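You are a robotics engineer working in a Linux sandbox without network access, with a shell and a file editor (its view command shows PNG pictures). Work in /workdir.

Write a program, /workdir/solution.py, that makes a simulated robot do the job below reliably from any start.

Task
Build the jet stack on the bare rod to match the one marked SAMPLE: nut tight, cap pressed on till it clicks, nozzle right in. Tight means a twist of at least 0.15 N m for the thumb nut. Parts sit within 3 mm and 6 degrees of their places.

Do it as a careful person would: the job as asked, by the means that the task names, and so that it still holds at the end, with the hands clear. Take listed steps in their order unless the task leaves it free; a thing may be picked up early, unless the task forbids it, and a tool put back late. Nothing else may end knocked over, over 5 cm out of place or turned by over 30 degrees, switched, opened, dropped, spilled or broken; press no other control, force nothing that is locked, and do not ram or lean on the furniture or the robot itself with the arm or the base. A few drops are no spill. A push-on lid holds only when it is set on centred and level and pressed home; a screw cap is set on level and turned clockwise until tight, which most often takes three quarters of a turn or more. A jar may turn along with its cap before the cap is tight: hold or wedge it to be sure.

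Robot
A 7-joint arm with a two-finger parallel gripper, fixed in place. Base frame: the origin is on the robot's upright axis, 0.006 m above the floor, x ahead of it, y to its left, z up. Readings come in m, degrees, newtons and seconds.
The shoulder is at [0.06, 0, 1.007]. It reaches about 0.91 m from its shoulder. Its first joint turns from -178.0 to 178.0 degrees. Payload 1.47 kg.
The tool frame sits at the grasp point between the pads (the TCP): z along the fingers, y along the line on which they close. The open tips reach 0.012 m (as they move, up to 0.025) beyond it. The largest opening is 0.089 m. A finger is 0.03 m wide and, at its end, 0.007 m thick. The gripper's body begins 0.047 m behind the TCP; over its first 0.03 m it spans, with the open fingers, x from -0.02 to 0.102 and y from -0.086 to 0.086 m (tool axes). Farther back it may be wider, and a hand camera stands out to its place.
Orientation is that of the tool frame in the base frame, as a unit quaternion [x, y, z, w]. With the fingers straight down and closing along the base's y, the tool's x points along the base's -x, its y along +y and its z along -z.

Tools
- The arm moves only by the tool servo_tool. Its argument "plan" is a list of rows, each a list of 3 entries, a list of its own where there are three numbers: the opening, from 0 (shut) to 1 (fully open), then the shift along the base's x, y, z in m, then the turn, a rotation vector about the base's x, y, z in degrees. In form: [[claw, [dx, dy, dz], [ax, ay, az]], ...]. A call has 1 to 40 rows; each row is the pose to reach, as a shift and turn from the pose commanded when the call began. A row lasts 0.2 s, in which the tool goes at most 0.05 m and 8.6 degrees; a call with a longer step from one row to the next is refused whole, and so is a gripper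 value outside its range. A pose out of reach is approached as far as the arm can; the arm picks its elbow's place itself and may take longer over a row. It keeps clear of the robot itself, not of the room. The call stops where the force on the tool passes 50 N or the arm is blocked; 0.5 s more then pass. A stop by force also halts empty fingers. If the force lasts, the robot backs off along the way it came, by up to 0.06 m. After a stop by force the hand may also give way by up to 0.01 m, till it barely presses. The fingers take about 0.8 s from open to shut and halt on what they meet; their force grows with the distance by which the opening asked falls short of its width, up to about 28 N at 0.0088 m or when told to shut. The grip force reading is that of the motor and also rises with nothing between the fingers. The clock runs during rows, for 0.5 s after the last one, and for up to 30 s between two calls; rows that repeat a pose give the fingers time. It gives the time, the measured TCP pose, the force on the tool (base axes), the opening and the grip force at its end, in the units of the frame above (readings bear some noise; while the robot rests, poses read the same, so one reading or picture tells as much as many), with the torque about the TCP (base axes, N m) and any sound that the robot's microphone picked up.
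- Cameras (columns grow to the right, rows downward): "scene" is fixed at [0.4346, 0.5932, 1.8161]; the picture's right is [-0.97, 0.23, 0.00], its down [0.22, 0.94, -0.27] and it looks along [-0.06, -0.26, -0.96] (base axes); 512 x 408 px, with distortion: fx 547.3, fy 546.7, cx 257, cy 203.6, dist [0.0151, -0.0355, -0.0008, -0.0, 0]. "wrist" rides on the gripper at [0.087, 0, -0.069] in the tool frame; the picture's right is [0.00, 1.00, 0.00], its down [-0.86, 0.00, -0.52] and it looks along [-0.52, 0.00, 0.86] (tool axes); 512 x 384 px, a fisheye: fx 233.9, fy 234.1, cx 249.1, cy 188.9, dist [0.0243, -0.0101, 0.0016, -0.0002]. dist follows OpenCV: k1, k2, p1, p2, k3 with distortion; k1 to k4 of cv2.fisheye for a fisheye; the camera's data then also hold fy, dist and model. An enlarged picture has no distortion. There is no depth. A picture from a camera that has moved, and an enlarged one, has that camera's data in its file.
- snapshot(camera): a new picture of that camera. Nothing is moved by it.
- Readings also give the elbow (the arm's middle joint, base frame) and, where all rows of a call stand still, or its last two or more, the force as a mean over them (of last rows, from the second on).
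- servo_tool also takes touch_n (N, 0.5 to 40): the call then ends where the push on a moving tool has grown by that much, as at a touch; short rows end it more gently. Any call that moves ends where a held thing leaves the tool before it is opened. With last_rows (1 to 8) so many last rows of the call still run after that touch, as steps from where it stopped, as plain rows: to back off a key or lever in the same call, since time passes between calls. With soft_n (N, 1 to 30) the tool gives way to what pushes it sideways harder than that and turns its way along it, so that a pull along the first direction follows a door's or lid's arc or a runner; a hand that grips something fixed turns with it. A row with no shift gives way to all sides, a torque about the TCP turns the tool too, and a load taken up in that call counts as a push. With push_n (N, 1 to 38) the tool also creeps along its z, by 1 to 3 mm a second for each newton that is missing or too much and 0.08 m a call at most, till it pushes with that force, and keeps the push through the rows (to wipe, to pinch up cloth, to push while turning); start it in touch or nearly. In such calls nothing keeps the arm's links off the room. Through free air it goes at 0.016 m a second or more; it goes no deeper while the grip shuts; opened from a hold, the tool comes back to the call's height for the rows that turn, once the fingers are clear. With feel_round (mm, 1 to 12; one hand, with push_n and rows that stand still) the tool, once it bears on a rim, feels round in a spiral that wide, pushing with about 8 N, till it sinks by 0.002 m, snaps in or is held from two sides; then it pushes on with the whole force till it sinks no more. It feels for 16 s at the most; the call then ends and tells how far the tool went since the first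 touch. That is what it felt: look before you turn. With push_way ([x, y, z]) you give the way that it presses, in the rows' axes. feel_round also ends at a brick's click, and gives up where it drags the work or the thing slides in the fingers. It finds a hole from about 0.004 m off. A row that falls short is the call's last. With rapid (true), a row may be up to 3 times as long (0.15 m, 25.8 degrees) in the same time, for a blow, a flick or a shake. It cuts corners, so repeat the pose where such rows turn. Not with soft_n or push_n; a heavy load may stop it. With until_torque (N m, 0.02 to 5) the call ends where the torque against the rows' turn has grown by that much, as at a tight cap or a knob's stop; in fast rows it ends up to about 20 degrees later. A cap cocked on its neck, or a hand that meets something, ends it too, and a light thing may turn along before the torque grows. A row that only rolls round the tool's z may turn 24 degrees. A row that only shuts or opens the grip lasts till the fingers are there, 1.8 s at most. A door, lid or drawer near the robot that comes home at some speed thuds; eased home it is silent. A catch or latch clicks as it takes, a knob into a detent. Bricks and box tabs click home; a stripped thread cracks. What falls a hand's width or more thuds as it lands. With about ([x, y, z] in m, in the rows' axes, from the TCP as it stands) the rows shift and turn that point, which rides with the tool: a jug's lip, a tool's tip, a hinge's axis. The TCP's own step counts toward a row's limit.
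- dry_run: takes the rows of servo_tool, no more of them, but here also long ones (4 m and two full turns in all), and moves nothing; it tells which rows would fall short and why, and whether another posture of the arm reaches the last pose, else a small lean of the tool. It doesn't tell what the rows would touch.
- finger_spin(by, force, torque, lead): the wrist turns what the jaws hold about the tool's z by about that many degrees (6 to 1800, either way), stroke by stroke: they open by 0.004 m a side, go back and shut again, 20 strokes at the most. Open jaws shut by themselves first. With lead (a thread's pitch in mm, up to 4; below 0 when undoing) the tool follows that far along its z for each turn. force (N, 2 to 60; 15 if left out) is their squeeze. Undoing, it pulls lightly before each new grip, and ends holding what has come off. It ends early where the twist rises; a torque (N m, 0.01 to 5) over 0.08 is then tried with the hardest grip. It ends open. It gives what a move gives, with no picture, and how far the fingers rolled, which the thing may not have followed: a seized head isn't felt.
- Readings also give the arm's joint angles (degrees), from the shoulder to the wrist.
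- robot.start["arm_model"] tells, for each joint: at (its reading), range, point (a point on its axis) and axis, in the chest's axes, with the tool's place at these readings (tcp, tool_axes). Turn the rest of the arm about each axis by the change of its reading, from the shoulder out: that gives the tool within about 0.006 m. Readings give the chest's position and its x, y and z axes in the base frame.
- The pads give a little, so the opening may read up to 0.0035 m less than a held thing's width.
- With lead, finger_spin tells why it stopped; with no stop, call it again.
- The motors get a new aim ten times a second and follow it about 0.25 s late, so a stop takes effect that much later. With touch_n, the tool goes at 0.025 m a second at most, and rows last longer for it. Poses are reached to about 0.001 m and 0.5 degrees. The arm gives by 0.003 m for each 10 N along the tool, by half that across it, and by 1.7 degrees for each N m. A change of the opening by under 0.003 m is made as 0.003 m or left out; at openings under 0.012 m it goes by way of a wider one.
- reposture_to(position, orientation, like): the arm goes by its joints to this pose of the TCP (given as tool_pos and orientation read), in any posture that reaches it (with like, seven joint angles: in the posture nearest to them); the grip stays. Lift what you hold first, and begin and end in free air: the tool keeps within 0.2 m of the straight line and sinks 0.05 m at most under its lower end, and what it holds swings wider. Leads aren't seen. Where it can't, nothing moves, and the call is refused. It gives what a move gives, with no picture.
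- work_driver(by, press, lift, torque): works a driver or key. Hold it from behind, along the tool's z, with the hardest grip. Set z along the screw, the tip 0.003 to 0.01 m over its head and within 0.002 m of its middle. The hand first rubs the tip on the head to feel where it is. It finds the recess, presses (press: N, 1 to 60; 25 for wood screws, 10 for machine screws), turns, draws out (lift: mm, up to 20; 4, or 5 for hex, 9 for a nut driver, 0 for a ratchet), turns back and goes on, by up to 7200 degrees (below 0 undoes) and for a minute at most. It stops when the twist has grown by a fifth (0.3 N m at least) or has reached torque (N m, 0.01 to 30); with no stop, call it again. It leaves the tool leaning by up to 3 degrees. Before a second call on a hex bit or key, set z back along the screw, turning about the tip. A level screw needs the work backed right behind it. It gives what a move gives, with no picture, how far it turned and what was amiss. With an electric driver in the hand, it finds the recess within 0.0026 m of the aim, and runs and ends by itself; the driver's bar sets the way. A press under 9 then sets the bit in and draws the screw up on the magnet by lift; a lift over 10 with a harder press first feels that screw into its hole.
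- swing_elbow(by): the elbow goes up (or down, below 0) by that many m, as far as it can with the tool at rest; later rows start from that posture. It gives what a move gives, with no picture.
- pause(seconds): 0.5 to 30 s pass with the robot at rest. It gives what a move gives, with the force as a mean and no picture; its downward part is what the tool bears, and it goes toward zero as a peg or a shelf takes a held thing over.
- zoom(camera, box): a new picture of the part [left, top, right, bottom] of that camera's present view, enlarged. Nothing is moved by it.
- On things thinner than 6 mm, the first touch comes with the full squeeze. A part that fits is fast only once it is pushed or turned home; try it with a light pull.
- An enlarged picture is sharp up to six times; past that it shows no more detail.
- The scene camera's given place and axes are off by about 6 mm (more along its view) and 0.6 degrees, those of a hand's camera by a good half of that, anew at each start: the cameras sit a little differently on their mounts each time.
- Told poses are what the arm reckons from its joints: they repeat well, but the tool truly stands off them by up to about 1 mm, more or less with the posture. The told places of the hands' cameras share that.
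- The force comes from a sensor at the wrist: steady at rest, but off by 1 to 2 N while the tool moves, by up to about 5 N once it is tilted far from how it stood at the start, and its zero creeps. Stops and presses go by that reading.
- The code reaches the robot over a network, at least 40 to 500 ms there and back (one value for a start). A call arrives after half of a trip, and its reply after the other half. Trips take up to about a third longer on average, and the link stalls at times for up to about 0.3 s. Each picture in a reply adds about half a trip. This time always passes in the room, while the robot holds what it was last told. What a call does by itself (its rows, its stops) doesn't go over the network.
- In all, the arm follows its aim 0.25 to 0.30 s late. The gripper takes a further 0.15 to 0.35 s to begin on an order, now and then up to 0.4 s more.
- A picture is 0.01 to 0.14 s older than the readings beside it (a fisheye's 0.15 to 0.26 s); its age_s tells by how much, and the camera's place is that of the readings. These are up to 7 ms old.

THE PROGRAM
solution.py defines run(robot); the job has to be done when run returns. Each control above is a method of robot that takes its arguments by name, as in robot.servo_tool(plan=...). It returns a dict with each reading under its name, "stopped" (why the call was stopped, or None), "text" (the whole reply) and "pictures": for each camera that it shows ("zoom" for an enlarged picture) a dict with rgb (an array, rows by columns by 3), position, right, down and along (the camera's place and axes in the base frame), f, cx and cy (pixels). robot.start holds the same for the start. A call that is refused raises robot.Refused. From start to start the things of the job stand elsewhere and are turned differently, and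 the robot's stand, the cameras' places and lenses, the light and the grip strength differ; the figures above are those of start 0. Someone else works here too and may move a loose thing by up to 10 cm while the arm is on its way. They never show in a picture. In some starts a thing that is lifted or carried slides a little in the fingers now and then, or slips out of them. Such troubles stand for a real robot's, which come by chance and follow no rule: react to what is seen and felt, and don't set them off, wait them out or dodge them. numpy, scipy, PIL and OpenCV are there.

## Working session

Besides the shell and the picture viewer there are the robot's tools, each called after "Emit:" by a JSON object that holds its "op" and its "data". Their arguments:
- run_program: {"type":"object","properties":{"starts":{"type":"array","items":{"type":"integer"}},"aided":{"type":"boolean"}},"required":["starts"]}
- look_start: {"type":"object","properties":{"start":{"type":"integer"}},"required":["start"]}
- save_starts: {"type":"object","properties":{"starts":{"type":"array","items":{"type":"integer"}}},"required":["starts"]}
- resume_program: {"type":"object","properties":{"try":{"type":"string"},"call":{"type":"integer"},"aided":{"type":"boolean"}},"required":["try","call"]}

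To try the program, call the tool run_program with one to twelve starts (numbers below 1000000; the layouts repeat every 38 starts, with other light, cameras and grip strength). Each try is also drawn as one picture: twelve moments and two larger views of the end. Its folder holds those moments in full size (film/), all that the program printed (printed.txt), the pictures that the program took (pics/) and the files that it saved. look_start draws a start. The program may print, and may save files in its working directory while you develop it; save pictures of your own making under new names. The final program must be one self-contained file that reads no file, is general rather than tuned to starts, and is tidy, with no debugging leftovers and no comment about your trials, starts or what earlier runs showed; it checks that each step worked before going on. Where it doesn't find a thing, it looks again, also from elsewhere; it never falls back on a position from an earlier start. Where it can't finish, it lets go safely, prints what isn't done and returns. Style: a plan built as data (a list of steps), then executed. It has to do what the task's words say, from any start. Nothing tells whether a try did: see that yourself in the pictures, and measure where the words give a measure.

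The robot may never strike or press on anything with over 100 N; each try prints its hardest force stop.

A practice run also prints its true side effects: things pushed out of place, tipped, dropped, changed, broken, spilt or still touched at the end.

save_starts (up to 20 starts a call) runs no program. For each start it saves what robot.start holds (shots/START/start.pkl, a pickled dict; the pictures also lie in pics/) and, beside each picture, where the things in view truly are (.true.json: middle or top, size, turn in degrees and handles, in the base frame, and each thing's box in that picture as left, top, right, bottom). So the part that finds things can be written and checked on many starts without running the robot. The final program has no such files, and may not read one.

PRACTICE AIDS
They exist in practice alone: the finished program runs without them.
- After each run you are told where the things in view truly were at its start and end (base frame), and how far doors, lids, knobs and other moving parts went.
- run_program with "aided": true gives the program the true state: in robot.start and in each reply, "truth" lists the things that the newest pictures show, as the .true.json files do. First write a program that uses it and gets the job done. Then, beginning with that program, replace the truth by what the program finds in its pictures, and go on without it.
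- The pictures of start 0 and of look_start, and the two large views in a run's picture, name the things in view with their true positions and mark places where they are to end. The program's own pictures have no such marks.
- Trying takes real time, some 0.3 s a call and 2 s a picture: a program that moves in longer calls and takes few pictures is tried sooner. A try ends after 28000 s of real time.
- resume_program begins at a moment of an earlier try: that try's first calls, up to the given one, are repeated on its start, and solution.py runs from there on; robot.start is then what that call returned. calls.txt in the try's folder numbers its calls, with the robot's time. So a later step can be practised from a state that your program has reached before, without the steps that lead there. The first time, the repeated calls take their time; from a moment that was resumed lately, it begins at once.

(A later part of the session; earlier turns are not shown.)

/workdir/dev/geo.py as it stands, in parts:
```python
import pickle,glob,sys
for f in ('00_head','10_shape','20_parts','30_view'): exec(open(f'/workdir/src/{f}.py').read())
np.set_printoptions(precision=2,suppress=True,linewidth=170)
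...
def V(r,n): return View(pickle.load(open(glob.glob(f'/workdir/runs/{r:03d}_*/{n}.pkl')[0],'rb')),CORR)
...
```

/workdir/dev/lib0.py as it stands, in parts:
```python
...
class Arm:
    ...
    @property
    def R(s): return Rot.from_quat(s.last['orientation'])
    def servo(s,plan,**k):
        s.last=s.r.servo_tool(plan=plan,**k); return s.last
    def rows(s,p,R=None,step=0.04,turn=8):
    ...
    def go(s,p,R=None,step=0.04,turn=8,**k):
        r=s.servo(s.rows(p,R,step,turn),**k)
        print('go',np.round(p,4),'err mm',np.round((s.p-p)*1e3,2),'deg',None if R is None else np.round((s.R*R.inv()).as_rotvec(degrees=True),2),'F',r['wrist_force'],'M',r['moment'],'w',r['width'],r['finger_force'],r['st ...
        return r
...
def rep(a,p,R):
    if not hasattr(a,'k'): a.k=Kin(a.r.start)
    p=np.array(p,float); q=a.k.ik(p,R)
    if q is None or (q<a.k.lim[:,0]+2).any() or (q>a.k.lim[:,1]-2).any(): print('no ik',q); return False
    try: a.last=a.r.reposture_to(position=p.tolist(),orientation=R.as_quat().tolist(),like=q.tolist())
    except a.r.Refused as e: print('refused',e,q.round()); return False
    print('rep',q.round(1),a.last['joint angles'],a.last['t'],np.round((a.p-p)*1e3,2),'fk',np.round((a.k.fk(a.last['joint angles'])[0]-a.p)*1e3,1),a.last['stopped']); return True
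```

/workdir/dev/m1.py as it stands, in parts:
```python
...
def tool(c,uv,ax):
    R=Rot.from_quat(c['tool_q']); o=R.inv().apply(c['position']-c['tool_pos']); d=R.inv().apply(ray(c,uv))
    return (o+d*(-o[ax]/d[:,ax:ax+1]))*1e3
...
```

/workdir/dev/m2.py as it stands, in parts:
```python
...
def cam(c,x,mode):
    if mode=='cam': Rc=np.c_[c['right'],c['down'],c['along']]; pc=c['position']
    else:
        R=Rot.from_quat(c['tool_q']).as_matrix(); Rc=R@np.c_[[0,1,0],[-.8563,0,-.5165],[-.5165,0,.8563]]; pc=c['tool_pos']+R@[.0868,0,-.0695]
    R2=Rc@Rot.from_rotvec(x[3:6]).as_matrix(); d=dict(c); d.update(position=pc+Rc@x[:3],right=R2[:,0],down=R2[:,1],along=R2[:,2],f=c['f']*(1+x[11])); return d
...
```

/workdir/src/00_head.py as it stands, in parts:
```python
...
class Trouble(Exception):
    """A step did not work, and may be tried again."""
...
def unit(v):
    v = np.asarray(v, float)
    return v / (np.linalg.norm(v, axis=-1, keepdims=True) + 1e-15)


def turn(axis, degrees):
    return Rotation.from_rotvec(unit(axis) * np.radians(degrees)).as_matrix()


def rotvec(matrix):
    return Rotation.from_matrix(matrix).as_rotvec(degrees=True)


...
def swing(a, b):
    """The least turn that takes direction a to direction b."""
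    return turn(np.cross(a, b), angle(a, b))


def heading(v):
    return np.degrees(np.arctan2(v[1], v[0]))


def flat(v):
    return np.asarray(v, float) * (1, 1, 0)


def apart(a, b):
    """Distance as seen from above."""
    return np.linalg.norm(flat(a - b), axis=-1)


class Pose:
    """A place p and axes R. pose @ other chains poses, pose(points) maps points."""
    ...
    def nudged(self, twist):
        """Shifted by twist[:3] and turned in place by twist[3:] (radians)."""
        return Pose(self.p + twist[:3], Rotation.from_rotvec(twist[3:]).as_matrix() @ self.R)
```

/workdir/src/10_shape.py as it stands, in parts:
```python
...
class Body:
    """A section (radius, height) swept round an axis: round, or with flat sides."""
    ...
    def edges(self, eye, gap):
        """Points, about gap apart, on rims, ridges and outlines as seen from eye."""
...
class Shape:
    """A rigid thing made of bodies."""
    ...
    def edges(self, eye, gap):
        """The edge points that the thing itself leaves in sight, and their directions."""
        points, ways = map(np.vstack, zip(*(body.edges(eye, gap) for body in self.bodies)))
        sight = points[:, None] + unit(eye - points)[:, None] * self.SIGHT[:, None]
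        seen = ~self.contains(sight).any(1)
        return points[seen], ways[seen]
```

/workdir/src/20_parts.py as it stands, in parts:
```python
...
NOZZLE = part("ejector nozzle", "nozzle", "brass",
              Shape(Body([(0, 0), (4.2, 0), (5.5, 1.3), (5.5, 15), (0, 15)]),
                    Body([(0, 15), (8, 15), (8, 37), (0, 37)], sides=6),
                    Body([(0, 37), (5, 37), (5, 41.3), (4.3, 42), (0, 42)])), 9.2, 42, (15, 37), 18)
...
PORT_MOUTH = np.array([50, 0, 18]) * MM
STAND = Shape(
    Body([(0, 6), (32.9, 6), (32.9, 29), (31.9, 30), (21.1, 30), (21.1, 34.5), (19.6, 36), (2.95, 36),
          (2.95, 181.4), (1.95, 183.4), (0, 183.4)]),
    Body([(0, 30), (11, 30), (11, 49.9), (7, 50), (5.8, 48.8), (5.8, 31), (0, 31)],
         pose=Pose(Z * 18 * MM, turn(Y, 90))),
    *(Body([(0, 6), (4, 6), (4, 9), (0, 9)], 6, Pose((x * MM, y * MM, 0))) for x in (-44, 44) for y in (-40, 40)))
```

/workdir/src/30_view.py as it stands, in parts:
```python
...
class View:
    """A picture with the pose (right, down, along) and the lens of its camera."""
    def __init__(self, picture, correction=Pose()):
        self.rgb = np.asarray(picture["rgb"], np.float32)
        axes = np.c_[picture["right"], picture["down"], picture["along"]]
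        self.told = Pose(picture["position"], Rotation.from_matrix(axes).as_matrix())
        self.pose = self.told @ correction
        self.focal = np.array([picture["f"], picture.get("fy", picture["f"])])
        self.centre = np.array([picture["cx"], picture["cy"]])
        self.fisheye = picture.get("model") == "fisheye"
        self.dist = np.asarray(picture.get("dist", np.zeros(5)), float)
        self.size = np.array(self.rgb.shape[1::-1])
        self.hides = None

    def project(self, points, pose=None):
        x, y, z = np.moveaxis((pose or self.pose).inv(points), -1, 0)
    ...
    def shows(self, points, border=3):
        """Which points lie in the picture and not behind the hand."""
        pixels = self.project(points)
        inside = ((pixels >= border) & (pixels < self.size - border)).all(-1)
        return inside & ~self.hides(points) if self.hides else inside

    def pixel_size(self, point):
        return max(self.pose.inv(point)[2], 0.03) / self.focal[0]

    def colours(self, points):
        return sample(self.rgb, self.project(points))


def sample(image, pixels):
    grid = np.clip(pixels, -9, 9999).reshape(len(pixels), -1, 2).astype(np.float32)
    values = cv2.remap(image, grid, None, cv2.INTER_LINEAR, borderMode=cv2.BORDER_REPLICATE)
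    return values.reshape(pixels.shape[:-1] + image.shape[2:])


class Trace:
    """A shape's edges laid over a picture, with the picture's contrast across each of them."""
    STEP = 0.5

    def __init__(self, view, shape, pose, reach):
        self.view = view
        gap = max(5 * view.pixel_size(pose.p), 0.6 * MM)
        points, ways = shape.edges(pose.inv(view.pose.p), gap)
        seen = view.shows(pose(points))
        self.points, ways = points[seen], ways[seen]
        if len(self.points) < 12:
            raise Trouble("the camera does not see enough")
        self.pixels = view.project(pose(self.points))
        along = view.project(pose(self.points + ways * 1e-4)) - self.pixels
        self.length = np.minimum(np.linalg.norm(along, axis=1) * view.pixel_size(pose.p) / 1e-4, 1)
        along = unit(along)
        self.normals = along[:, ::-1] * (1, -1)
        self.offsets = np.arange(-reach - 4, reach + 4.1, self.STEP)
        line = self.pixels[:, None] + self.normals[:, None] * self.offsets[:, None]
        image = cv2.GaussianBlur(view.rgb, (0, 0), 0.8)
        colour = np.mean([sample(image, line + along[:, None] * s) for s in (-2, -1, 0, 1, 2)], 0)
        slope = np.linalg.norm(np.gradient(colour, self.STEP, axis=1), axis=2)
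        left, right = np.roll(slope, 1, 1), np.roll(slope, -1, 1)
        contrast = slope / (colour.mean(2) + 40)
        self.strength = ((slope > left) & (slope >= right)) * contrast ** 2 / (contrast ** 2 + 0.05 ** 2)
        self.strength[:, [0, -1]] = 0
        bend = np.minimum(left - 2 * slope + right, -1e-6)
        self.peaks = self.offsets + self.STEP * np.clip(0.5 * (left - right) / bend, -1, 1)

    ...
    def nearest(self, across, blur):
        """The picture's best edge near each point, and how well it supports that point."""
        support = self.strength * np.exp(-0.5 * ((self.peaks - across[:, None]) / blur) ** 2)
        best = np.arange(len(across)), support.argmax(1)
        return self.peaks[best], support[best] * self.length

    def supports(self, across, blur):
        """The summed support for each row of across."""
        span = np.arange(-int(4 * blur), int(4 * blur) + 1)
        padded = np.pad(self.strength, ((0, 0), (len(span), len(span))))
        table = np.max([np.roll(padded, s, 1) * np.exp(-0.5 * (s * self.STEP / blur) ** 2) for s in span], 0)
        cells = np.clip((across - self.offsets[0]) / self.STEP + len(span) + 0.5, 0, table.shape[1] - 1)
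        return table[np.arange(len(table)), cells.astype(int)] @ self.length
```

View /workdir/view/a.png

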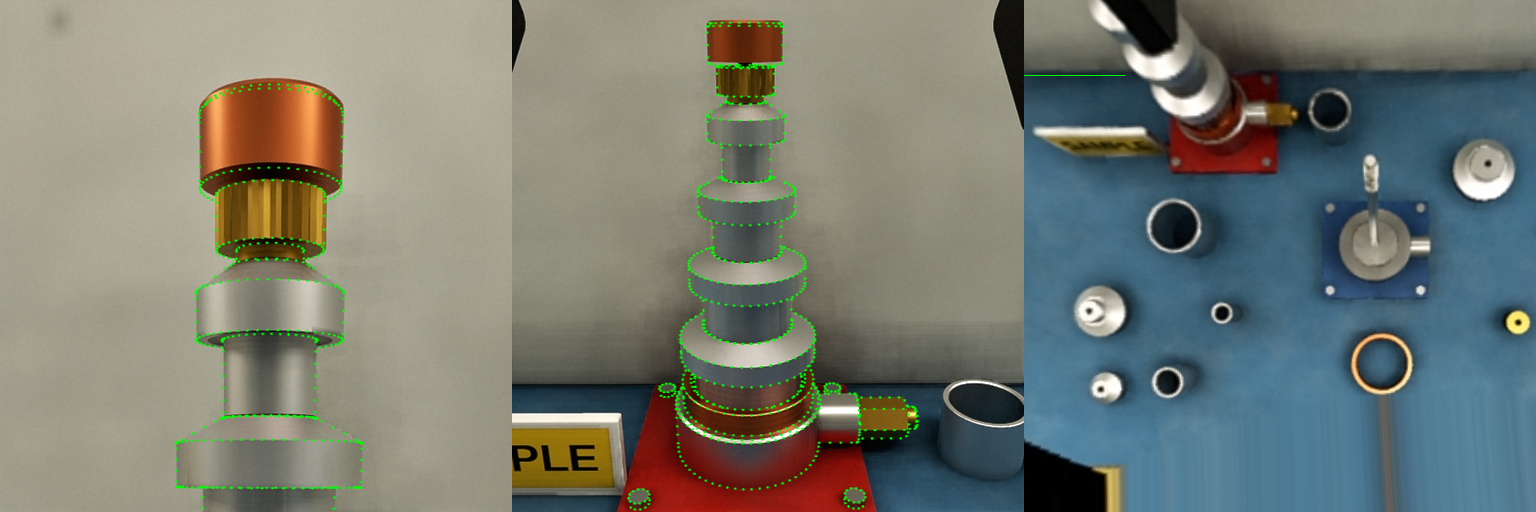

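```bash
cd /workdir; python3 - <<'E'
import re
s=open('src/30_view.py').read()
s=s[:s.index('    def supports(self')].rstrip()+'\n'
s=s.replace('''        self.hides = None
''','''        self.hides = None
        self.ridge_maps = {}
''')
s=s.replace('''        return sample(self.rgb, self.project(points))
''','''        return sample(self.rgb, self.project(points))

    def lift(self, pixel, near, normal=Z):
        """The point seen at pixel, in the plane through near."""
        plane = swing(Z, normal + 1e-9 * X)[:, :2].T
        for _ in range(6):
            here = self.project(near)
            slope = (self.project(near + plane * 1e-4) - here) / 1e-4
            step = np.linalg.lstsq(slope.T, pixel - here, rcond=None)[0] @ plane
            near = near + step / max(1, np.linalg.norm(step) / 0.1)
        return near

    def ridges(self, shrink):
        """Edge strength in the shrunk picture, for each of eight directions across the edge."""
        if shrink not in self.ridge_maps:
            image = cv2.resize(self.rgb, None, fx=1 / shrink, fy=1 / shrink, interpolation=cv2.INTER_AREA)
            image = cv2.GaussianBlur(image, (0, 0), 0.7)
            grid = np.dstack(np.meshgrid(*map(np.arange, image.shape[1::-1])))
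            dx, dy = (cv2.Scharr(image, -1, *order) / 32 for order in ((1, 0), (0, 1)))
            whole = (dx * dx + dy * dy).sum(2) + 1e-6
            maps = []
            for a in np.arange(8) * np.pi / 8:
                way = np.float32([np.cos(a), np.sin(a)])
                slope = np.linalg.norm(dx * way[0] + dy * way[1], axis=2)
                crest = slope >= np.maximum(sample(slope, grid + way), sample(slope, grid - way))
                ridge = crest * clearness(slope, image) * (slope * slope / whole) ** 2
                maps.append(np.maximum(ridge, 0.7 * cv2.dilate(ridge, np.ones((3, 3)))))
            self.ridge_maps[shrink] = np.array(maps)
        return self.ridge_maps[shrink]


def clearness(slope, colour):
    """From 0 for grain to 1 for a plain edge."""
    contrast = slope / (colour.mean(-1) + 40)
    return contrast ** 2 / (contrast ** 2 + 0.05 ** 2)
''')
s=s.replace('''        contrast = slope / (colour.mean(2) + 40)
        self.strength = ((slope > left) & (slope >= right)) * contrast ** 2 / (contrast ** 2 + 0.05 ** 2)
''','''        self.strength = ((slope > left) & (slope >= right)) * clearness(slope, colour)
''')
a=s.index('class Trace'); b=s.index('        self.offsets = ')
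s=s[:a]+'''class Outline:
    """The visible edges of a shape, laid over a picture."""

    def __init__(self, view, shape, pose, spacing=5):
        size = view.pixel_size(pose.p)
        points, ways = shape.edges(pose.inv(view.pose.p), max(spacing * size, 0.6 * MM))
        seen = view.shows(pose(points))
        self.view, self.points, self.share = view, points[seen], seen.mean()
        self.pixels = view.project(pose(self.points))
        along = view.project(pose(self.points + ways[seen] * 1e-4)) - self.pixels
        self.length = np.minimum(np.linalg.norm(along, axis=1) * size / 1e-4, 1)
        self.along = unit(along)
        self.normals = self.along[:, ::-1] * (1, -1)


class Trace(Outline):
    """An outline with the edges that the picture has within reach (pixels) of each of its points."""
    STEP = 0.5

    def __init__(self, view, shape, pose, reach):
        super().__init__(view, shape, pose)
        if len(self.points) < 12:
            raise Trouble("the camera does not see enough")
'''+s[b:].replace('line + along[','line + self.along[')
s+='''

def search(view, shape, poses, reach, detail, normal=Z):
    """Slides each pose by up to reach in its plane to where its edges match best, down to
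    the size detail. Gives (match, pose) pairs, the best first."""
    size = view.pixel_size(poses[0].p)
    shrink = max(1, round(detail / size))
    span = int(reach / size / shrink) + 1
    ridges = np.pad(view.ridges(shrink), ((0, 0), (span, span + 1), (span, span + 1)))
    found = []
    for pose in poses:
        line = Outline(view, shape, pose, 3 * shrink)
        if line.share < 0.3:
            continue
        cells = ((line.pixels + 0.5) / shrink).astype(int)
        ways = np.round(np.arctan2(line.normals[:, 1], line.normals[:, 0]) * 8 / np.pi).astype(int) % 8
        match = sum(float(length) * ridges[way, v:v + 2 * span + 1, u:u + 2 * span + 1]
                    for (u, v), way, length in zip(cells, ways, line.length)) / line.length.sum()
        slide = (np.array(np.unravel_index(match.argmax(), match.shape)[::-1]) - span) * shrink
        middle = pose(line.points.mean(0))
        found.append((match.max(), pose + (view.lift(view.project(middle) + slide, middle, normal) - middle)))
    return sorted(found, key=lambda pair: -pair[0])


def refine(view, shape, pose, freedom, blurs=(3, 2, 1.2, 0.8)):
    """Fits a pose to a fraction of a pixel. Each row of freedom is a likely nudge of it.
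    Gives the share of the edges that match, and the pose."""
    start, amount = pose, np.zeros(len(freedom))
    for blur in blurs:
        trace = Trace(view, shape, pose, 4 * blur)
        for _ in range(3):
            across = trace.across(pose)
            slopes = np.array([trace.across(pose.nudged(row * 0.01)) - across for row in freedom]) * 100
            target, support = trace.nearest(across, blur)
            weighted = slopes * support / (3 * blur) ** 2
            amount += np.linalg.solve(weighted @ slopes.T + np.eye(len(amount)),
                                      weighted @ (target - across) - amount)
            pose = start.nudged(amount @ freedom)
    return trace.nearest(trace.across(pose), 1)[1].sum() / trace.length.sum(), pose


def calibrate(views, shape, pose, correction, blurs):
    """Fits an upright shape's pose and the error of the hand camera's mount to several views."""
    def unpack(x):
        return pose.nudged(np.r_[x[:3], 0, 0, x[3]]), Pose().nudged(x[4:])

    def across(x):
        place, mount = unpack(x)
        return [trace.across(place, trace.view.told @ mount) for trace in traces]

    x = np.r_[np.zeros(4), correction.p, np.radians(rotvec(correction.R))]
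    for blur in blurs:
        traces = [Trace(view, shape, view.pose @ seen, 4 * blur) for view, seen in views]
        targets, supports = map(np.concatenate, zip(*(
            trace.nearest(np.zeros(len(trace.points)), blur) for trace in traces)))
        x = least_squares(lambda x: np.r_[(np.concatenate(across(x)) - targets) * np.sqrt(supports) / 8,
                                          x[4:7] / (4 * MM), x[7:] / 0.006], x, x_scale=1e-3).x
    miss = np.sqrt(np.average((np.concatenate(across(x)) - targets) ** 2, weights=supports))
    return *unpack(x), miss

'''
a=s.index('def calibrate')
s=s[:a]+'''def calibrate(sightings, shape):
    """From (view, pose found in it) pairs of one upright shape: its true pose, the error
    of the hand camera's mount, and how many pixels the two leave unexplained."""
    lines = [Outline(view, shape, pose, 15) for view, pose in sightings]
    guess = sightings[0][1]
    guess = Pose(guess.p, turn(Z, heading(guess.R[:, 0])))

    def unpack(x):
        return guess.nudged(np.r_[x[:3], 0, 0, x[3]]), Pose().nudged(x[4:])

    def misses(x):
        pose, correction = unpack(x)
        return np.concatenate([line.across(pose, line.view.told @ correction) for line in lines])

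    x = least_squares(lambda x: np.r_[misses(x) / 5, x[4:7] / (4 * MM), x[7:] / 0.006],
                      np.zeros(10), x_scale=1e-3).x
    return *unpack(x), misses(x).std()

'''
open('src/30_view.py','w').write(s)
E
cat > src/40_model.py <<'E'

# ---------------------------------------------------------------- the robot and the room

FULL_OPENING = 0.0888


def hand_axes(yaw, tilt):
    """Fingers down and the camera looking toward yaw; tilt leans the hand over to its camera."""
    return turn(Z, yaw) @ turn(Y, 180 - tilt)


def finger_reach(width):
    """How far the tips stand beyond the TCP; they draw back as the jaws open."""
    return np.interp(width / MM, (0, 15, 23, 36, 49, 63, 76, 89), (24.5, 25.2, 25.1, 24.3, 22.9, 20.3, 16.8, 12)) * MM


def loft(sections, gap):
    """Points on the skin round rectangles (z, x from, x to, y from, y to)."""
    points = []
    for a, b in zip(np.array(sections, float), np.array(sections[1:], float)):
        for level, (z, x0, x1, y0, y1) in enumerate(np.linspace(a, b, int(np.abs(b - a).max() / gap) + 2)):
            x, y = np.meshgrid(np.linspace(x0, x1, int((x1 - x0) / gap) + 2),
                               np.linspace(y0, y1, int((y1 - y0) / gap) + 2))
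            skin = np.ones(x.shape, bool)
            skin[1:-1, 1:-1] = not points
            if level or not points:
                points.append(np.c_[x[skin], y[skin], np.full(skin.sum(), z)])
    return np.vstack(points) * MM


HAND_BODY = np.vstack([
    loft([(-47, -20, 20, -50, 50), (-60, -22, 22, -56, 56), (-150, -37, 37, -54, 54), (-180, -37, 37, -52, 52)], 12),
    loft([(-83, -55, -30, -16, 16), (-120, -55, -30, -16, 16)], 9),
    loft([(-62, 96, 100, -13, 13), (-75, 75, 107, -13, 13), (-85, 68, 112, -13, 13),
          (-98, 52, 91, -13, 13), (-128, 30, 45, -7, 7)], 8)])


def hand_points(width):
    """The hand's skin in the tool frame."""
    tip, pad = finger_reach(width) / MM, width / 2 / MM
    knuckle = 57 + 0.7 * pad
    finger = loft([(tip, -13, 13, pad, pad + 7), (tip - 2, -15, 15, pad, pad + 7), (tip - 36, -15, 15, pad, pad + 11),
                   (tip - 43, -13, 13, pad, pad + 18), (tip - 70, -8, 8, pad + 10, knuckle),
                   (tip - 85, -8, 8, pad + 10, knuckle)], 8)
    return np.vstack([finger, finger * (1, -1, 1), HAND_BODY])


def behind_hand(tool, width, eye, points):
    """Which points the fingers or the palm hide from the hand camera."""
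    tip, pad = finger_reach(width) / MM, width / 2 / MM
    finger = [((-16, pad + 1, -50), (16, pad + 12, tip + 1)), ((-14, pad + 1, -70), (14, 90, tip - 40))]
    boxes = finger + [((a[0], -b[1], a[2]), (b[0], -a[1], b[2])) for a, b in finger] + [((-22, -58, -150), (22, 58, -45))]
    eye = tool.inv(eye)
    rays = tool.inv(points) - eye + 1e-12
    hidden = np.zeros(rays.shape[:-1], bool)
    for low, high in np.array(boxes) * MM:
        a, b = (low - eye) / rays, (high - eye) / rays
        hidden |= np.maximum(np.minimum(a, b).max(-1), 0) < np.minimum(np.maximum(a, b).min(-1), 1)
    return hidden


class Chain:
    """The arm's kinematics, for many postures at once."""

    def __init__(self, start):
        model, chest = start["arm_model"], Pose(start["chest position"], np.transpose(start["chest axes"]))
        self.at, self.range = np.array(model["at"]), np.array(model["range"])
        self.points, self.axes = chest(model["point"]), unit(model["axis"]) @ chest.R.T
        self.tool = chest @ Pose(model["tcp"], np.transpose(model["tool_axes"]))
        self.shoulder = self.points[0]

    def forward(self, joints):
        """The tool's places and axes, and the places and axes of the joints."""
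        joints = np.atleast_2d(joints)
        R, p = np.tile(np.eye(3), (len(joints), 1, 1)), np.zeros((len(joints), 3))
        places, axes = [], []
        for point, axis, by in zip(self.points, self.axes, np.radians(joints - self.at).T):
            places.append(R @ point + p)
            axes.append(R @ axis)
            R = R @ Rotation.from_rotvec(np.outer(by, axis)).as_matrix()
            p = places[-1] - R @ point
        return R @ self.tool.p + p, R @ self.tool.R, np.stack(places, 1), np.stack(axes, 1)

    def poses(self, joints):
        return [Pose(p, R) for p, R in zip(*self.forward(joints)[:2])]

    def solve(self, poses, like=None):
        """Elbow-up joints for each pose (from like on, if given), and how awkward they are:
        about 0 for an easy posture, infinite where there is none."""
        goal_p, goal_R = np.array([pose.p for pose in poses]), np.array([pose.R for pose in poses])
        joints = self.first_guess(goal_p, goal_R) if like is None else np.zeros((len(poses), 7)) + like
        joints[:, 0] += joints[:, 2] * np.cos(np.radians(joints[:, 1]))
        joints[:, 2] = 0
        free = [0, 1, 3, 4, 5, 6]
        for _ in range(30):
            p, R, places, axes = self.forward(joints)
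            miss = np.c_[goal_p - p, 0.3 * Rotation.from_matrix(goal_R @ R.transpose(0, 2, 1)).as_rotvec()]
            slopes = np.dstack([np.cross(axes, p[:, None] - places), 0.3 * axes])[:, free]
            if np.abs(miss).max() < 1e-4:
                break
            step = np.degrees(np.linalg.solve(slopes @ slopes.transpose(0, 2, 1) + 1e-4 * np.eye(6),
                                              slopes @ miss[..., None]))[..., 0]
            joints[:, free] += step / np.maximum(np.abs(step).max(1, keepdims=True) / 25, 1)
        if like is None:
            joints = (joints + 180) % 360 - 180
        spare = np.minimum(joints - self.range[:, 0], self.range[:, 1] - joints).min(1)
        agility = np.linalg.svd(slopes, compute_uv=False)[:, -1]
        folded = joints[:, 3] - 140
        strain = np.clip(1 - spare / 25, 0, 1) + np.clip(1 - agility / 0.09, 0, 1) * 2 + np.clip(folded / 15, 0, 2)
        possible = (np.abs(miss).max(1) < 3e-4) & (spare > 5) & (agility > 0.015) & (folded < 25)
        return joints, np.where(possible & (joints[:, 3] > 28), strain, np.inf)

    def first_guess(self, places, axes):
        wrist = places - 0.25 * axes[:, :, 2] - self.shoulder
        out = np.hypot(wrist[:, 0], wrist[:, 1]) - 0.06
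        bend = np.degrees(np.arccos(np.minimum(np.hypot(out, wrist[:, 2]) / 0.65, 0.97)))
        joints = np.zeros((len(places), 7))
        joints[:, 0] = heading(wrist.T)
        joints[:, 1] = 80 - heading((out, wrist[:, 2])) - 1.1 * bend
        joints[:, 3] = 23 + 2 * bend
        joint_axes = self.forward(joints)[3]
        forearm, hinge = joint_axes[:, 4], joint_axes[:, 5]
        along, aside, under = ((axes[:, :, 2] * v).sum(1) for v in (forearm, hinge, np.cross(hinge, forearm)))
        side = np.where(under < -np.abs(aside), -1, 1)
        joints[:, 4] = heading((under * side, aside * side))
        joints[:, 5] = heading((along, np.hypot(under, aside) * side))
        roll = self.forward(joints)[1].transpose(0, 2, 1) @ axes
        joints[:, 6] = heading((roll[:, 0, 0], roll[:, 1, 0]))
        return joints


def middle(part, pose):
    return pose(Z * part.height / 2)


class Room:
    """What stands on the bench, as upright posts (x, y, top, radius), with the wall behind."""

    def __init__(self, chain, stand, sample, front, wall):
        self.chain, self.stand, self.sample = chain, stand, sample
        self.front, self.wall = front, wall
        self.loose, self.built = {}, []

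    @property
    def level(self):
        return self.stand.p[2]

    @property
    def back(self):
        return self.stand.R[:, 1]

    def posts(self, without=(), own_stand=True):
        posts = [self.stand_posts(self.sample, PARTS, sign=True)]
        if own_stand:
            posts.append(self.stand_posts(self.stand, self.built))
        for part, pose in self.loose.items():
            if part not in without:
                rise = np.sqrt(1.0001 - pose.axis[2] ** 2) * part.radius
                spots = pose(np.outer((0.15, 0.5, 0.85) if part is NOZZLE else (0, 1), Z * part.height))
                posts.append([(*(spot + Z * rise), part.radius) for spot in spots])
        return np.vstack(posts)

    @staticmethod
    def stand_posts(stand, parts, sign=False):
        posts = [(0, 0, ROD_TOP / MM, 3), (0, 0, 36, 22), (0, 0, 30, 33), (41, 0, 29, 13), (0, 0, 6, 54)]
        posts += [(x, y, 9, 22) for x in (-36, 36) for y in (-32, 32)]
        posts += [(0, 0, (p.seat + p.height) / MM, p.radius / MM) for p in parts if p is not NOZZLE]
        posts += [(x, 0, 26, 10) for x in (56, 68) if NOZZLE in parts]
        posts += [(x, -24, 38, 7) for x in range(-160, -58, 7) if sign]
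        posts = np.array(posts) * MM
        return np.c_[stand(posts[:, :3]), posts[:, 3]]

    @staticmethod
    def gap_to_posts(points, posts, within=0.04):
        """The least distance between points and posts, up to within."""
        points = points[points[:, 2] < posts[:, 2].max() + within]
        if len(points):
            outside = np.maximum(points.min(0) - posts[:, :3], (posts[:, :3] - points.max(0)) * (1, 1, 0))
            posts = posts[(outside - np.outer(posts[:, 3], (1, 1, 0))).max(1) < within]
        for x, y, top, radius in posts:
            low = points[points[:, 2] < top + within]
            if len(low):
                aside, above = np.hypot(low[:, 0] - x, low[:, 1] - y) - radius, low[:, 2] - top
                within = min(within, np.hypot(np.maximum(aside, 0), np.maximum(above, 0)).min())
        return within

    def gap_to_wall(self, points):
        return self.wall - ((points - self.stand.p) @ self.back).max()

    def hand_gap(self, points, posts):
        return min(self.gap_to_wall(points), self.gap_to_posts(points, posts))

    def arm_gaps(self, joints, posts):
        """For each posture, the room round the wrist and the forearm."""
        p, R, places, axes = self.chain.forward(joints)
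        spine = [p - R[:, :, 2] * back for back in (0.2, 0.25)]
        spine += [places[:, 5] + axes[:, 5] * aside for aside in (-0.06, 0, 0.06)]
        spine += [places[:, 5] - axes[:, 4] * back for back in (0.08, 0.16, 0.24)]
        return np.array([min(self.gap_to_wall(s), self.gap_to_posts(s, posts, 0.1), s[:, 2].min() - self.level) - 0.055
                         for s in np.stack(spine, 1)])

E
cat > src/50_arm.py <<'E'

# ---------------------------------------------------------------- moving

class Slipped(Trouble):
    """The held part has left the fingers."""


class Arm:
    """Moves the tool and keeps track of its pose, which the readings give only roughly."""

    def __init__(self, robot):
        self.robot, self.reading = robot, robot.start
        self.chain = Chain(robot.start)
        self.pose = self.read_pose()
        self.opening = robot.start["width"]

    @property
    def joints(self):
        return np.array(self.reading["joint angles"])

    @property
    def width(self):
        return self.reading["width"]

    @property
    def force(self):
        return np.array(self.reading["wrist_force"])

    def read_pose(self):
        return Pose(self.reading["tool_pos"], Rotation.from_quat(self.reading["orientation"]).as_matrix())

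    def call(self, control, **arguments):
        try:
            self.reading = getattr(self.robot, control)(**arguments)
        except self.robot.Refused as refusal:
            raise Trouble(f"{control} was refused: {refusal}") from None
        return self.reading["stopped"]

    def rows(self, poses):
        claw = float(np.clip(self.opening / FULL_OPENING, 0, 1))
        return [[claw, (pose.p - self.pose.p).tolist(), rotvec(pose.R @ self.pose.R.T).tolist()] for pose in poses]

    def line(self, target, speed, start=None):
        """Poses, one a row, on the straight way to target."""
        start = start or self.pose
        twist = np.r_[target.p - start.p, np.radians(rotvec(target.R @ start.R.T))]
        count = int(max(np.linalg.norm(twist[:3]) / (0.2 * speed), np.linalg.norm(twist[3:]) / 0.14)) + 1
        return [start.nudged(twist * (row + 1) / count) for row in range(count)]

    def follow(self, poses, **options):
        """Runs through poses. Tells whether a touch ended the move early."""
        while poses:
            turned = [np.linalg.norm(rotvec(pose.R @ self.pose.R.T)) > 160 for pose in poses[:40]]
            count = turned.index(True) if any(turned) else len(turned)
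            start, goal = self.pose, poses[count - 1]
            stopped = self.call("servo_tool", plan=self.rows(poses[:count]), **options)
            poses, self.pose = poses[count:], self.read_pose()
            if stopped and "as much as was asked" in stopped:
                way = unit(goal.p - start.p)
                self.pose = Pose(start.p + way * (way @ (self.pose.p - start.p)), goal.R)
                return True
            if stopped:
                raise Trouble(stopped)
            if "soft_n" not in options and "push_n" not in options:
                if np.linalg.norm(self.pose.p - goal.p) > 6 * MM or np.linalg.norm(rotvec(self.pose.R @ goal.R.T)) > 3:
                    raise Trouble("the arm fell short")
                self.pose = goal
        return False

    def glide(self, target, speed=0.1, **options):
        return self.follow(self.line(target, speed), **options)

    def set_opening(self, opening):
        self.opening = min(opening, FULL_OPENING)
        self.call("servo_tool", plan=self.rows([self.pose]))

    def square_elbow(self):
        """Brings an elbow that has wandered off back over the arm; the tool stays."""
        if abs(self.joints[2]) > 14:
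            joints, strain = self.chain.solve([self.pose], self.joints)
            if np.isfinite(strain[0]):
                self.call("reposture_to", position=self.pose.p.tolist(), like=joints[0].tolist(),
                          orientation=Rotation.from_matrix(self.pose.R).as_quat().tolist())

    def sweep(self, a, b, step=0.04):
        """Postures on the way from joints a to joints b, the hand moving by step at most."""
        p, R = self.chain.forward(np.linspace(a, b, 13))[:2]
        turns = Rotation.from_matrix(R[1:] @ R[:-1].transpose(0, 2, 1)).magnitude()
        count = 12 * max(np.linalg.norm(np.diff(p, axis=0), axis=1).max() / step, turns.max() / 0.13)
        return np.linspace(a, b, int(max(count, np.abs(b - a).max() / 10)) + 2)[1:]

    def route(self, room, goal, skin):
        """The postures through which the arm gets to the joints goal without touching anything."""
        posts = room.posts()
        nodes = [self.joints, goal]
        ends = self.chain.poses(nodes)
        for joints, end in zip(nodes[:2], ends):
            inward = unit(flat(self.chain.shoulder - end.p))
            detours = [end + (Z * max(room.level + height - end.p[2], 0.02) + shift) for height in (0.14, 0.29)
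                       for shift in (0 * X, -0.06 * room.back, -0.14 * room.back, 0.1 * inward, 0.2 * inward)]
            found, strain = self.chain.solve(detours, joints)
            nodes += list(found[np.isfinite(strain)])
            hubs = [Pose(room.stand((x, -0.06, 0.29)), hand_axes(heading(room.back) + 180, 0)) for x in (-0.2, 0, 0.2)]
            found, strain = self.chain.solve(hubs)
            nodes += [np.r_[hub[:6], joints[6]] for hub in found[np.isfinite(strain)]]
        end_gaps = [room.hand_gap(end(skin), posts) for end in ends]

        def is_clear(a, b):
            postures = self.sweep(a, b, 0.015)
            for pose in self.chain.poses(postures):
                points = pose(skin)
                need = min(0.022, *(0.6 * gap + 0.2 * np.linalg.norm(pose.p - end.p) for gap, end in zip(end_gaps, ends)))
                if min(room.hand_gap(points, posts), points[:, 2].min() - room.level) < need:
                    return False
            return room.arm_gaps(postures, posts).min() > 0.005

        nodes = np.array(nodes)
        places = self.chain.forward(nodes)[0]
        costs = (0.1 + np.linalg.norm(places[:, None] - places, axis=2)
                 + np.linalg.norm(nodes[:, None] - nodes, axis=2) / 400)
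        cleared = set()
        while True:
            previous = dijkstra(costs, indices=1, return_predecessors=True)[1]
            if previous[0] < 0:
                return None
            path = [0]
            while path[-1] != 1:
                path.append(previous[path[-1]])
            for a, b in zip(path, path[1:]):
                if (a, b) not in cleared and not is_clear(nodes[a], nodes[b]):
                    costs[a, b] = costs[b, a] = 0
                    break
                cleared.add((a, b))
            else:
                return nodes[path]

    def travel(self, room, target, joints, load=np.empty((0, 3))):
        """Goes round everything to target. Tells whether there was a way."""
        path = self.route(room, joints, np.vstack([hand_points(max(self.width, self.opening)), load]))
        if path is None:
            return False
        poses = [self.pose]
        for pose in self.chain.poses(np.vstack([self.sweep(a, b) for a, b in zip(path, path[1:])]))[:-1] + [target]:
            poses += self.line(pose, 0.24, poses[-1])
        self.follow(poses[1:] + [target])
        return True

E
cat > dev/k1.py <<'E'
exec(open('/workdir/dev/geo.py').read()); exec(open('/workdir/src/40_model.py').read())
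import time
d=pickle.load(open('/workdir/shots/0/start.pkl','rb')); ch=Chain(d)
for tilt in (0,35,-35):
  for r in (.25,.3,.4,.5,.6,.7,.8):
    ps=[Pose((.06+r,0,.76),hand_axes(y,tilt)) for y in range(0,181,15)]
    t=time.time(); q,s=ch.solve(ps); print(tilt,r,s.round(1),q[2].round(),'%.3f'%(time.time()-t))
print(len(hand_points(.05)))
B=Pose(np.array([337.25,463.7,733.69])*MM,turn(Z,-3.53))
def hit(v,uv,ax,val):
    o=B.inv(v.pose.p); d=B.R.T@v.pose.R@np.r_[(511-np.array(uv)-v.centre)/v.focal,1]; return (o+d*(val-o[ax])/d[ax])*1e3
v=V(4,'s_side_z'); a=hit(v,(111,494),2,0); print(a,hit(v,(108,416),1,a[1]*MM))
v=V(8,'w_sample'); print([B.inv(v.lift(np.array(u)*512/533,B(a*MM),B.R[:,1]))*1e3 for u in ((318,136),(318,163),(399,170),(396,146))])
E
python3 dev/k1.py
```

```text
0 0.25 [inf inf inf inf inf inf inf inf inf inf inf inf inf] [ -0. -13.   0. 173.   0.  19. 150.] 0.003
0 0.3 [inf 2.6 2.3 2.3 2.3 2.3 2.3 2.3 2.3 2.3 2.3 2.3 2.3] [ -0.  -4.   0. 164.   0.  20. 150.] 0.001
0 0.4 [inf 0.9 0.3 0.3 0.3 0.3 0.3 0.3 0.3 0.3 0.3 0.3 0.3] [ -0.  11.   0. 144.   0.  25. 150.] 0.001
0 0.5 [inf 0.6 0.  0.  0.  0.  0.  0.  0.  0.  0.  0.  0. ] [ -0.  25.   0. 122.   0.  33. 150.] 0.001
0 0.6 [inf 0.6 0.  0.  0.  0.  0.  0.  0.  0.  0.  0.  0. ] [ -0.  40.   0.  95.   0.  44. 150.] 0.001
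0 0.7 [inf 1.4 0.8 0.8 0.8 0.8 0.8 0.8 0.8 0.8 0.8 0.8 0.8] [ -0.  63.   0.  55.   0.  63. 150.] 0.001
0 0.8 [inf inf inf inf inf inf inf inf inf inf inf inf inf] [ -0.  92.   0.   1.   0.  84. 150.] 0.008
35 0.25 [inf inf inf inf inf inf 1.7 1.1 0.8 0.5 0.3 0.2 0.2] [ -47.   17.    0. -177.  -54.  -43.  151.] 0.002
35 0.3 [inf inf inf inf 2.1 1.3 0.9 0.5 0.2 0.  0.  0.  0. ] [-35.  17.   0. 175. -52. -41. 163.] 0.002
35 0.4 [inf inf 1.3 1.  0.5 0.  0.  0.  0.  0.  0.  0.  0. ] [ -1.  10.   0. 149. 117.  20.  35.] 0.001
35 0.5 [inf inf 0.8 0.4 0.  0.  0.  0.  0.  0.  0.  0.1 0.1] [ -0.  22.   0. 131. 104.  17.  50.] 0.001
35 0.6 [inf 1.2 0.8 0.3 0.  0.  0.  0.1 0.6 1.3 inf inf inf] [  0.  34.   0. 113.  84.  17.  71.] 0.008
35 0.7 [inf 1.2 0.7 0.2 0.1 0.4 1.3 inf inf inf inf inf inf] [-1. 48.  0. 91. 61. 20. 95.] 0.008
35 0.8 [inf 0.7 0.7 1.2 inf inf inf inf inf inf inf inf inf] [ -3.  68.   0.  56.  37.  31. 119.] 0.008
-35 0.25 [inf inf inf 1.2 1.3 1.4 1.7 inf inf inf inf inf inf] [  9.  11.   0. 145. -14.  58. 170.] 0.002
-35 0.3 [inf inf 0.7 0.5 0.5 0.7 0.9 1.3 2.1 inf inf inf inf] [  8.  17.   0. 135. -14.  62. 169.] 0.002
-35 0.4 [inf inf 0.6 0.4 0.1 0.  0.  0.  0.5 1.  1.3 2.4 inf] [  7.  31.   0. 112. -14.  70. 166.] 0.001
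-35 0.5 [inf inf 0.5 0.2 0.  0.  0.  0.  0.  0.4 0.8 1.2 1.1] [  6.  48.   0.  83. -13.  83. 162.] 0.001
-35 0.6 [inf inf inf 1.3 0.6 0.1 0.  0.  0.  0.3 0.8 1.2 1.3] [  6.  89.   0.   7. -15. 115. 154.] 0.008
-35 0.7 [inf inf inf inf inf inf 1.3 0.4 0.1 0.2 0.7 1.2 inf] [  6.  92.   0.   1. -14. 115. 153.] 0.008
-35 0.8 [inf inf inf inf inf inf inf inf inf 1.2 0.7 0.7 0.8] [  5.  92.   0.   1. -13. 113. 153.] 0.008
1130
[-203.52   95.87    0.  ] [-201.67   95.87   39.35]
[array([-201.9 ,   95.87,   14.79]), array([-199.43,   95.87,   41.75]), array([-300.37,   95.87,   36.44]), array([-302.77,   95.87,    7.81])]
```

```bash
cd /workdir; ls src dev; sed -i 's/posts += \[(x, -24, 38, 7) for x in range(-160, -58, 7) if sign\]/posts += [(x, -25, 41, 6) for x in range(-152, -54, 6) if sign]/' src/40_model.py
cat > src/35_find.py <<'E'

# ---------------------------------------------------------------- finding things in a picture

def ground(frame, xs, ys, cell, height=0.0):
    """A level grid of points in frame, rows along its y."""
    x, y = np.meshgrid(np.arange(*xs, cell), np.arange(*ys, cell))
    return frame(np.dstack([x, y, np.full_like(x, height)]))


def tints(colours):
    """Warmth (red over blue), redness (red over green) and brightness, all as logarithms."""
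    red, green, blue = np.moveaxis(np.log(colours + 6), -1, 0)
    return red - blue, red - green, np.log(colours.mean(-1) + 6)


def mat_tints(colours):
    """The usual tints of the blue mat among colours."""
    warmth, redness, light = tints(colours)
    blue = (warmth < -0.35) & (light > 3.2)
    if blue.sum() < 50:
        raise Trouble("the bench is not in view")
    return [np.median(tint[blue]) for tint in (warmth, redness, light)]


def ring_mean(image, inner, outer):
    r = np.hypot(*np.mgrid[-outer:outer + 1, -outer:outer + 1])
    ring = (r >= inner) & (r <= outer)
    return cv2.filter2D(image.astype(np.float32), -1, ring / ring.sum())


def spot_stands(view, level):
    """Rough places of the bare stand (steel on a deep blue plate) and of the sample (on a red plate)."""
    points = ground(Pose(Z * level), (-0.4, 1.0), (-1.0, 1.0), 4 * MM)
    colours, seen = view.colours(points), view.shows(points)
    warmth, redness, _ = tints(colours)
    mat_warmth, mat_redness, _ = mat_tints(colours[seen])
    blue = seen & (warmth < mat_warmth / 2)
    deep = blue & (redness - warmth > mat_redness - mat_warmth + 0.12)
    red = ring_mean(seen & (redness > 0.9), 8, 13) * np.minimum(ring_mean(blue, 20, 30), 0.3) / 0.3
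    bare = ring_mean(deep, 9, 12) * ring_mean(seen & ~blue, 0, 6) * ring_mean(blue, 18, 24)
    bare *= cv2.dilate(red, np.ones((151, 151))) > 0.2
    if bare.max() < 0.2:
        raise Trouble("the stands are not in view")
    stand = points[np.unravel_index(bare.argmax(), bare.shape)]
    red *= apart(points, stand) < 0.42
    return stand, points[np.unravel_index(red.argmax(), red.shape)]


def loosely(shift, spin=0.0, lean=0.0, rise=None):
    """Likely nudges of a pose: sideways, up, leaning and about the upright."""
    sizes = np.r_[shift, shift, shift if rise is None else rise, np.radians([lean, lean, spin])]
    return np.diag(sizes)[sizes > 0]


def fit_stand(view, shape, guess, reach, yaws, rises):
    """Finds a stand within reach of guess, turned by one of yaws and higher by one of rises."""
    sight = (guess.p - view.pose.p) / (guess.p - view.pose.p)[2]
    turned = [Pose(guess.p, turn(Z, yaw) @ guess.R) for yaw in yaws]
    pose = first(search(view, shape, turned, reach, 2 * MM))[1]
    pose = first(search(view, shape, [pose + sight * rise for rise in rises], 5 * MM, 0.8 * MM))[1]
    match, pose = refine(view, shape, pose, loosely(5 * MM, 3, 0.4), (5, 3, 2, 1.2, 0.8))
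    if match < 0.4:
        raise Trouble("the stand does not look as it should")
    return pose


def first(found):
    if not found:
        raise Trouble("the camera does not see enough")
    return found[0]


def bench_edges(views, stand):
    """Where the mat ends in front of the stand and behind it, at the wall (along the stand's y)."""
    cell, half = 2 * MM, 0.34
    points = ground(stand, (-0.3, 0.3), (-half, half), cell)
    blue = seen = 0
    for view in views:
        colours, shown = view.colours(points), view.shows(points)
        blue = blue + (shown & (tints(colours)[0] < mat_tints(colours[shown])[0] / 2)).sum(1)
        seen = seen + shown.sum(1)
    ys = np.arange(-half, half, cell)[(blue < 0.25 * seen) & (seen > 60)]
    if not (ys < -0.08).any() or not (ys > 0.08).any():
        raise Trouble("the bench's edges are not in view")
    return ys[ys < -0.08].max(), ys[ys > 0.08].min() - cell

E
python3 - <<'E'
s=open('/workdir/src/20_parts.py').read()
s+='''

def seat_of(part):
    """A part's pose in its stand's frame once it is home."""
    if part is NOZZLE:
        return Pose(PORT_MOUTH - X * part.band[0], turn(Y, 90))
    return Pose(Z * part.seat)


def assembly(parts):
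    return Shape(*STAND.bodies, *(Body(body.section / MM, body.sides, seat_of(part) @ body.pose)
                                  for part in parts for body in part.shape.bodies))

'''
open('/workdir/src/20_parts.py','w').write(s.replace('\n\n\n\n','\n\n\n'))
s=open('/workdir/src/30_view.py').read()
s=s.replace('''        inside = ((pixels >= border) & (pixels < self.size - border)).all(-1)
''','''        inside = ((pixels >= border) & (pixels < self.size - border)).all(-1)
        inside &= unit(points - self.pose.p) @ self.pose.axis > 0.5
''')
open('/workdir/src/30_view.py','w').write(s)
E
sed -i "s/'20_parts','30_view'/'20_parts','30_view','35_find','40_model','50_arm'/" dev/geo.py
cat > dev/f1.py <<'E'
exec(open('/workdir/dev/geo.py').read())
LAY=pickle.load(open('/workdir/dev/layouts.pkl','rb'))
for s in range(38):
    d=pickle.load(open(f'/workdir/shots/{s}/start.pkl','rb')); o=[]
    for cam in ('scene','wrist'):
        try:
            a,b=spot_stands(View(d['pictures'][cam]),.74); o.append((a[:2].round(3),'d %.3f h %.0f'%(apart(a,b),heading(b-a)),'off %.3f'%np.linalg.norm(a[:2]-LAY[s]['B'])))
        except Trouble as e: o.append(str(e))
    print(s,*o)
E
python3 dev/f1.py
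```

```text
dev:
corr0.npy
e1.py
e2.py
e3.py
e4.py
g1.py
g2.py
g3.py
geo.py
k1.py
layouts.pkl
lib0.py
m1.py
m2.py
m3.py
mont.py
sheet.py

src:
00_head.py
10_shape.py
20_parts.py
30_view.py
40_model.py
50_arm.py
0 (array([0.35, 0.48]), 'd 0.192 h 137', 'off 0.026') (array([0.33, 0.47]), 'd 0.190 h 138', 'off 0.009')
1 (array([ 0.44, -0.25]), 'd 0.197 h 38', 'off 0.009') (array([ 0.44, -0.25]), 'd 0.194 h 38', 'off 0.009')
2 (array([0.42, 0.44]), 'd 0.188 h 102', 'off 0.003') (array([0.42, 0.44]), 'd 0.203 h 105', 'off 0.005')
3 (array([0.39, 0.32]), 'd 0.192 h 94', 'off 0.011') (array([0.4 , 0.32]), 'd 0.197 h 96', 'off 0.004')
4 the stands are not in view (array([0.56, 0.3 ]), 'd 0.184 h 94', 'off 0.629')
5 (array([0.49, 0.22]), 'd 0.191 h 79', 'off 0.015') (array([0.48, 0.21]), 'd 0.202 h 82', 'off 0.009')
6 (array([0.61, 0.34]), 'd 0.201 h 96', 'off 0.003') (array([0.63, 0.34]), 'd 0.202 h 98', 'off 0.025')
7 (array([0.25, 0.42]), 'd 0.192 h 107', 'off 0.011') (array([0.26, 0.42]), 'd 0.189 h 107', 'off 0.006')
8 (array([0.49, 0.27]), 'd 0.193 h 97', 'off 0.006') (array([0.48, 0.28]), 'd 0.190 h 97', 'off 0.010')
9 the stands are not in view (array([0.41, 0.3 ]), 'd 0.189 h 85', 'off 0.684')
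10 (array([ 0.57, -0.16]), 'd 0.195 h 43', 'off 0.006') (array([ 0.57, -0.16]), 'd 0.190 h 46', 'off 0.006')
11 (array([0.66, 0.02]), 'd 0.189 h 54', 'off 0.018') (array([0.66, 0.01]), 'd 0.176 h 57', 'off 0.016')
12 the stands are not in view (array([0.35, 0.49]), 'd 0.189 h 103', 'off 0.012')
13 (array([0.52, 0.27]), 'd 0.199 h 81', 'off 0.006') (array([0.54, 0.28]), 'd 0.190 h 83', 'off 0.021')
14 (array([0.56, 0.31]), 'd 0.188 h 88', 'off 0.016') (array([0.57, 0.32]), 'd 0.196 h 89', 'off 0.003')
15 the stands are not in view (array([0.42, 0.31]), 'd 0.202 h 108', 'off 0.086')
16 (array([0.45, 0.33]), 'd 0.185 h 96', 'off 0.014') (array([0.45, 0.33]), 'd 0.190 h 98', 'off 0.011')
17 (array([0.5 , 0.34]), 'd 0.204 h 101', 'off 0.016') (array([0.48, 0.37]), 'd 0.184 h 101', 'off 0.013')
18 the stands are not in view (array([0.41, 0.44]), 'd 0.201 h 103', 'off 0.009')
19 (array([0.43, 0.55]), 'd 0.198 h 104', 'off 0.016') (array([0.42, 0.55]), 'd 0.184 h 101', 'off 0.007')
20 (array([0.54, 0.22]), 'd 0.197 h 85', 'off 0.020') (array([0.52, 0.24]), 'd 0.192 h 86', 'off 0.019')
21 (array([0.59, 0.08]), 'd 0.200 h 37', 'off 0.014') (array([0.6 , 0.11]), 'd 0.190 h 35', 'off 0.014')
22 (array([0.51, 0.46]), 'd 0.196 h 91', 'off 0.019') (array([0.51, 0.44]), 'd 0.196 h 91', 'off 0.008')
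23 (array([0.35, 0.38]), 'd 0.201 h 103', 'off 0.014') (array([0.36, 0.38]), 'd 0.187 h 101', 'off 0.004')
24 (array([0.45, 0.21]), 'd 0.193 h 85', 'off 0.007') (array([0.46, 0.22]), 'd 0.196 h 88', 'off 0.004')
25 (array([0.51, 0.26]), 'd 0.192 h 92', 'off 0.009') (array([0.52, 0.27]), 'd 0.192 h 91', 'off 0.011')
26 the stands are not in view (array([0.38, 0.51]), 'd 0.191 h 106', 'off 0.010')
27 (array([0.18, 0.52]), 'd 0.192 h 149', 'off 0.095') (array([0.19, 0.53]), 'd 0.197 h 153', 'off 0.077')
28 (array([0.49, 0.4 ]), 'd 0.198 h 98', 'off 0.013') (array([0.48, 0.41]), 'd 0.194 h 98', 'off 0.010')
29 (array([0.51, 0.3 ]), 'd 0.188 h 94', 'off 0.021') (array([0.54, 0.29]), 'd 0.201 h 95', 'off 0.011')
30 (array([0.46, 0.29]), 'd 0.190 h 83', 'off 0.022') (array([0.45, 0.28]), 'd 0.201 h 84', 'off 0.009')
31 the stands are not in view (array([0.57, 0.2 ]), 'd 0.192 h 88', 'off 0.023')
32 (array([0.57, 0.31]), 'd 0.188 h 92', 'off 0.005') (array([0.58, 0.31]), 'd 0.193 h 95', 'off 0.010')
33 (array([0.28, 0.48]), 'd 0.197 h 85', 'off 0.006') (array([0.29, 0.5 ]), 'd 0.196 h 88', 'off 0.014')
34 (array([0.48, 0.32]), 'd 0.200 h 93', 'off 0.011') (array([0.48, 0.32]), 'd 0.192 h 92', 'off 0.011')
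35 (array([0.58, 0.24]), 'd 0.193 h 85', 'off 0.011') (array([0.58, 0.26]), 'd 0.188 h 86', 'off 0.013')
36 (array([0.57, 0.28]), 'd 0.197 h 85', 'off 0.006') (array([0.58, 0.3 ]), 'd 0.192 h 88', 'off 0.022')
37 the stands are not in view (array([0.46, 0.47]), 'd 0.191 h 100', 'off 0.031')
```

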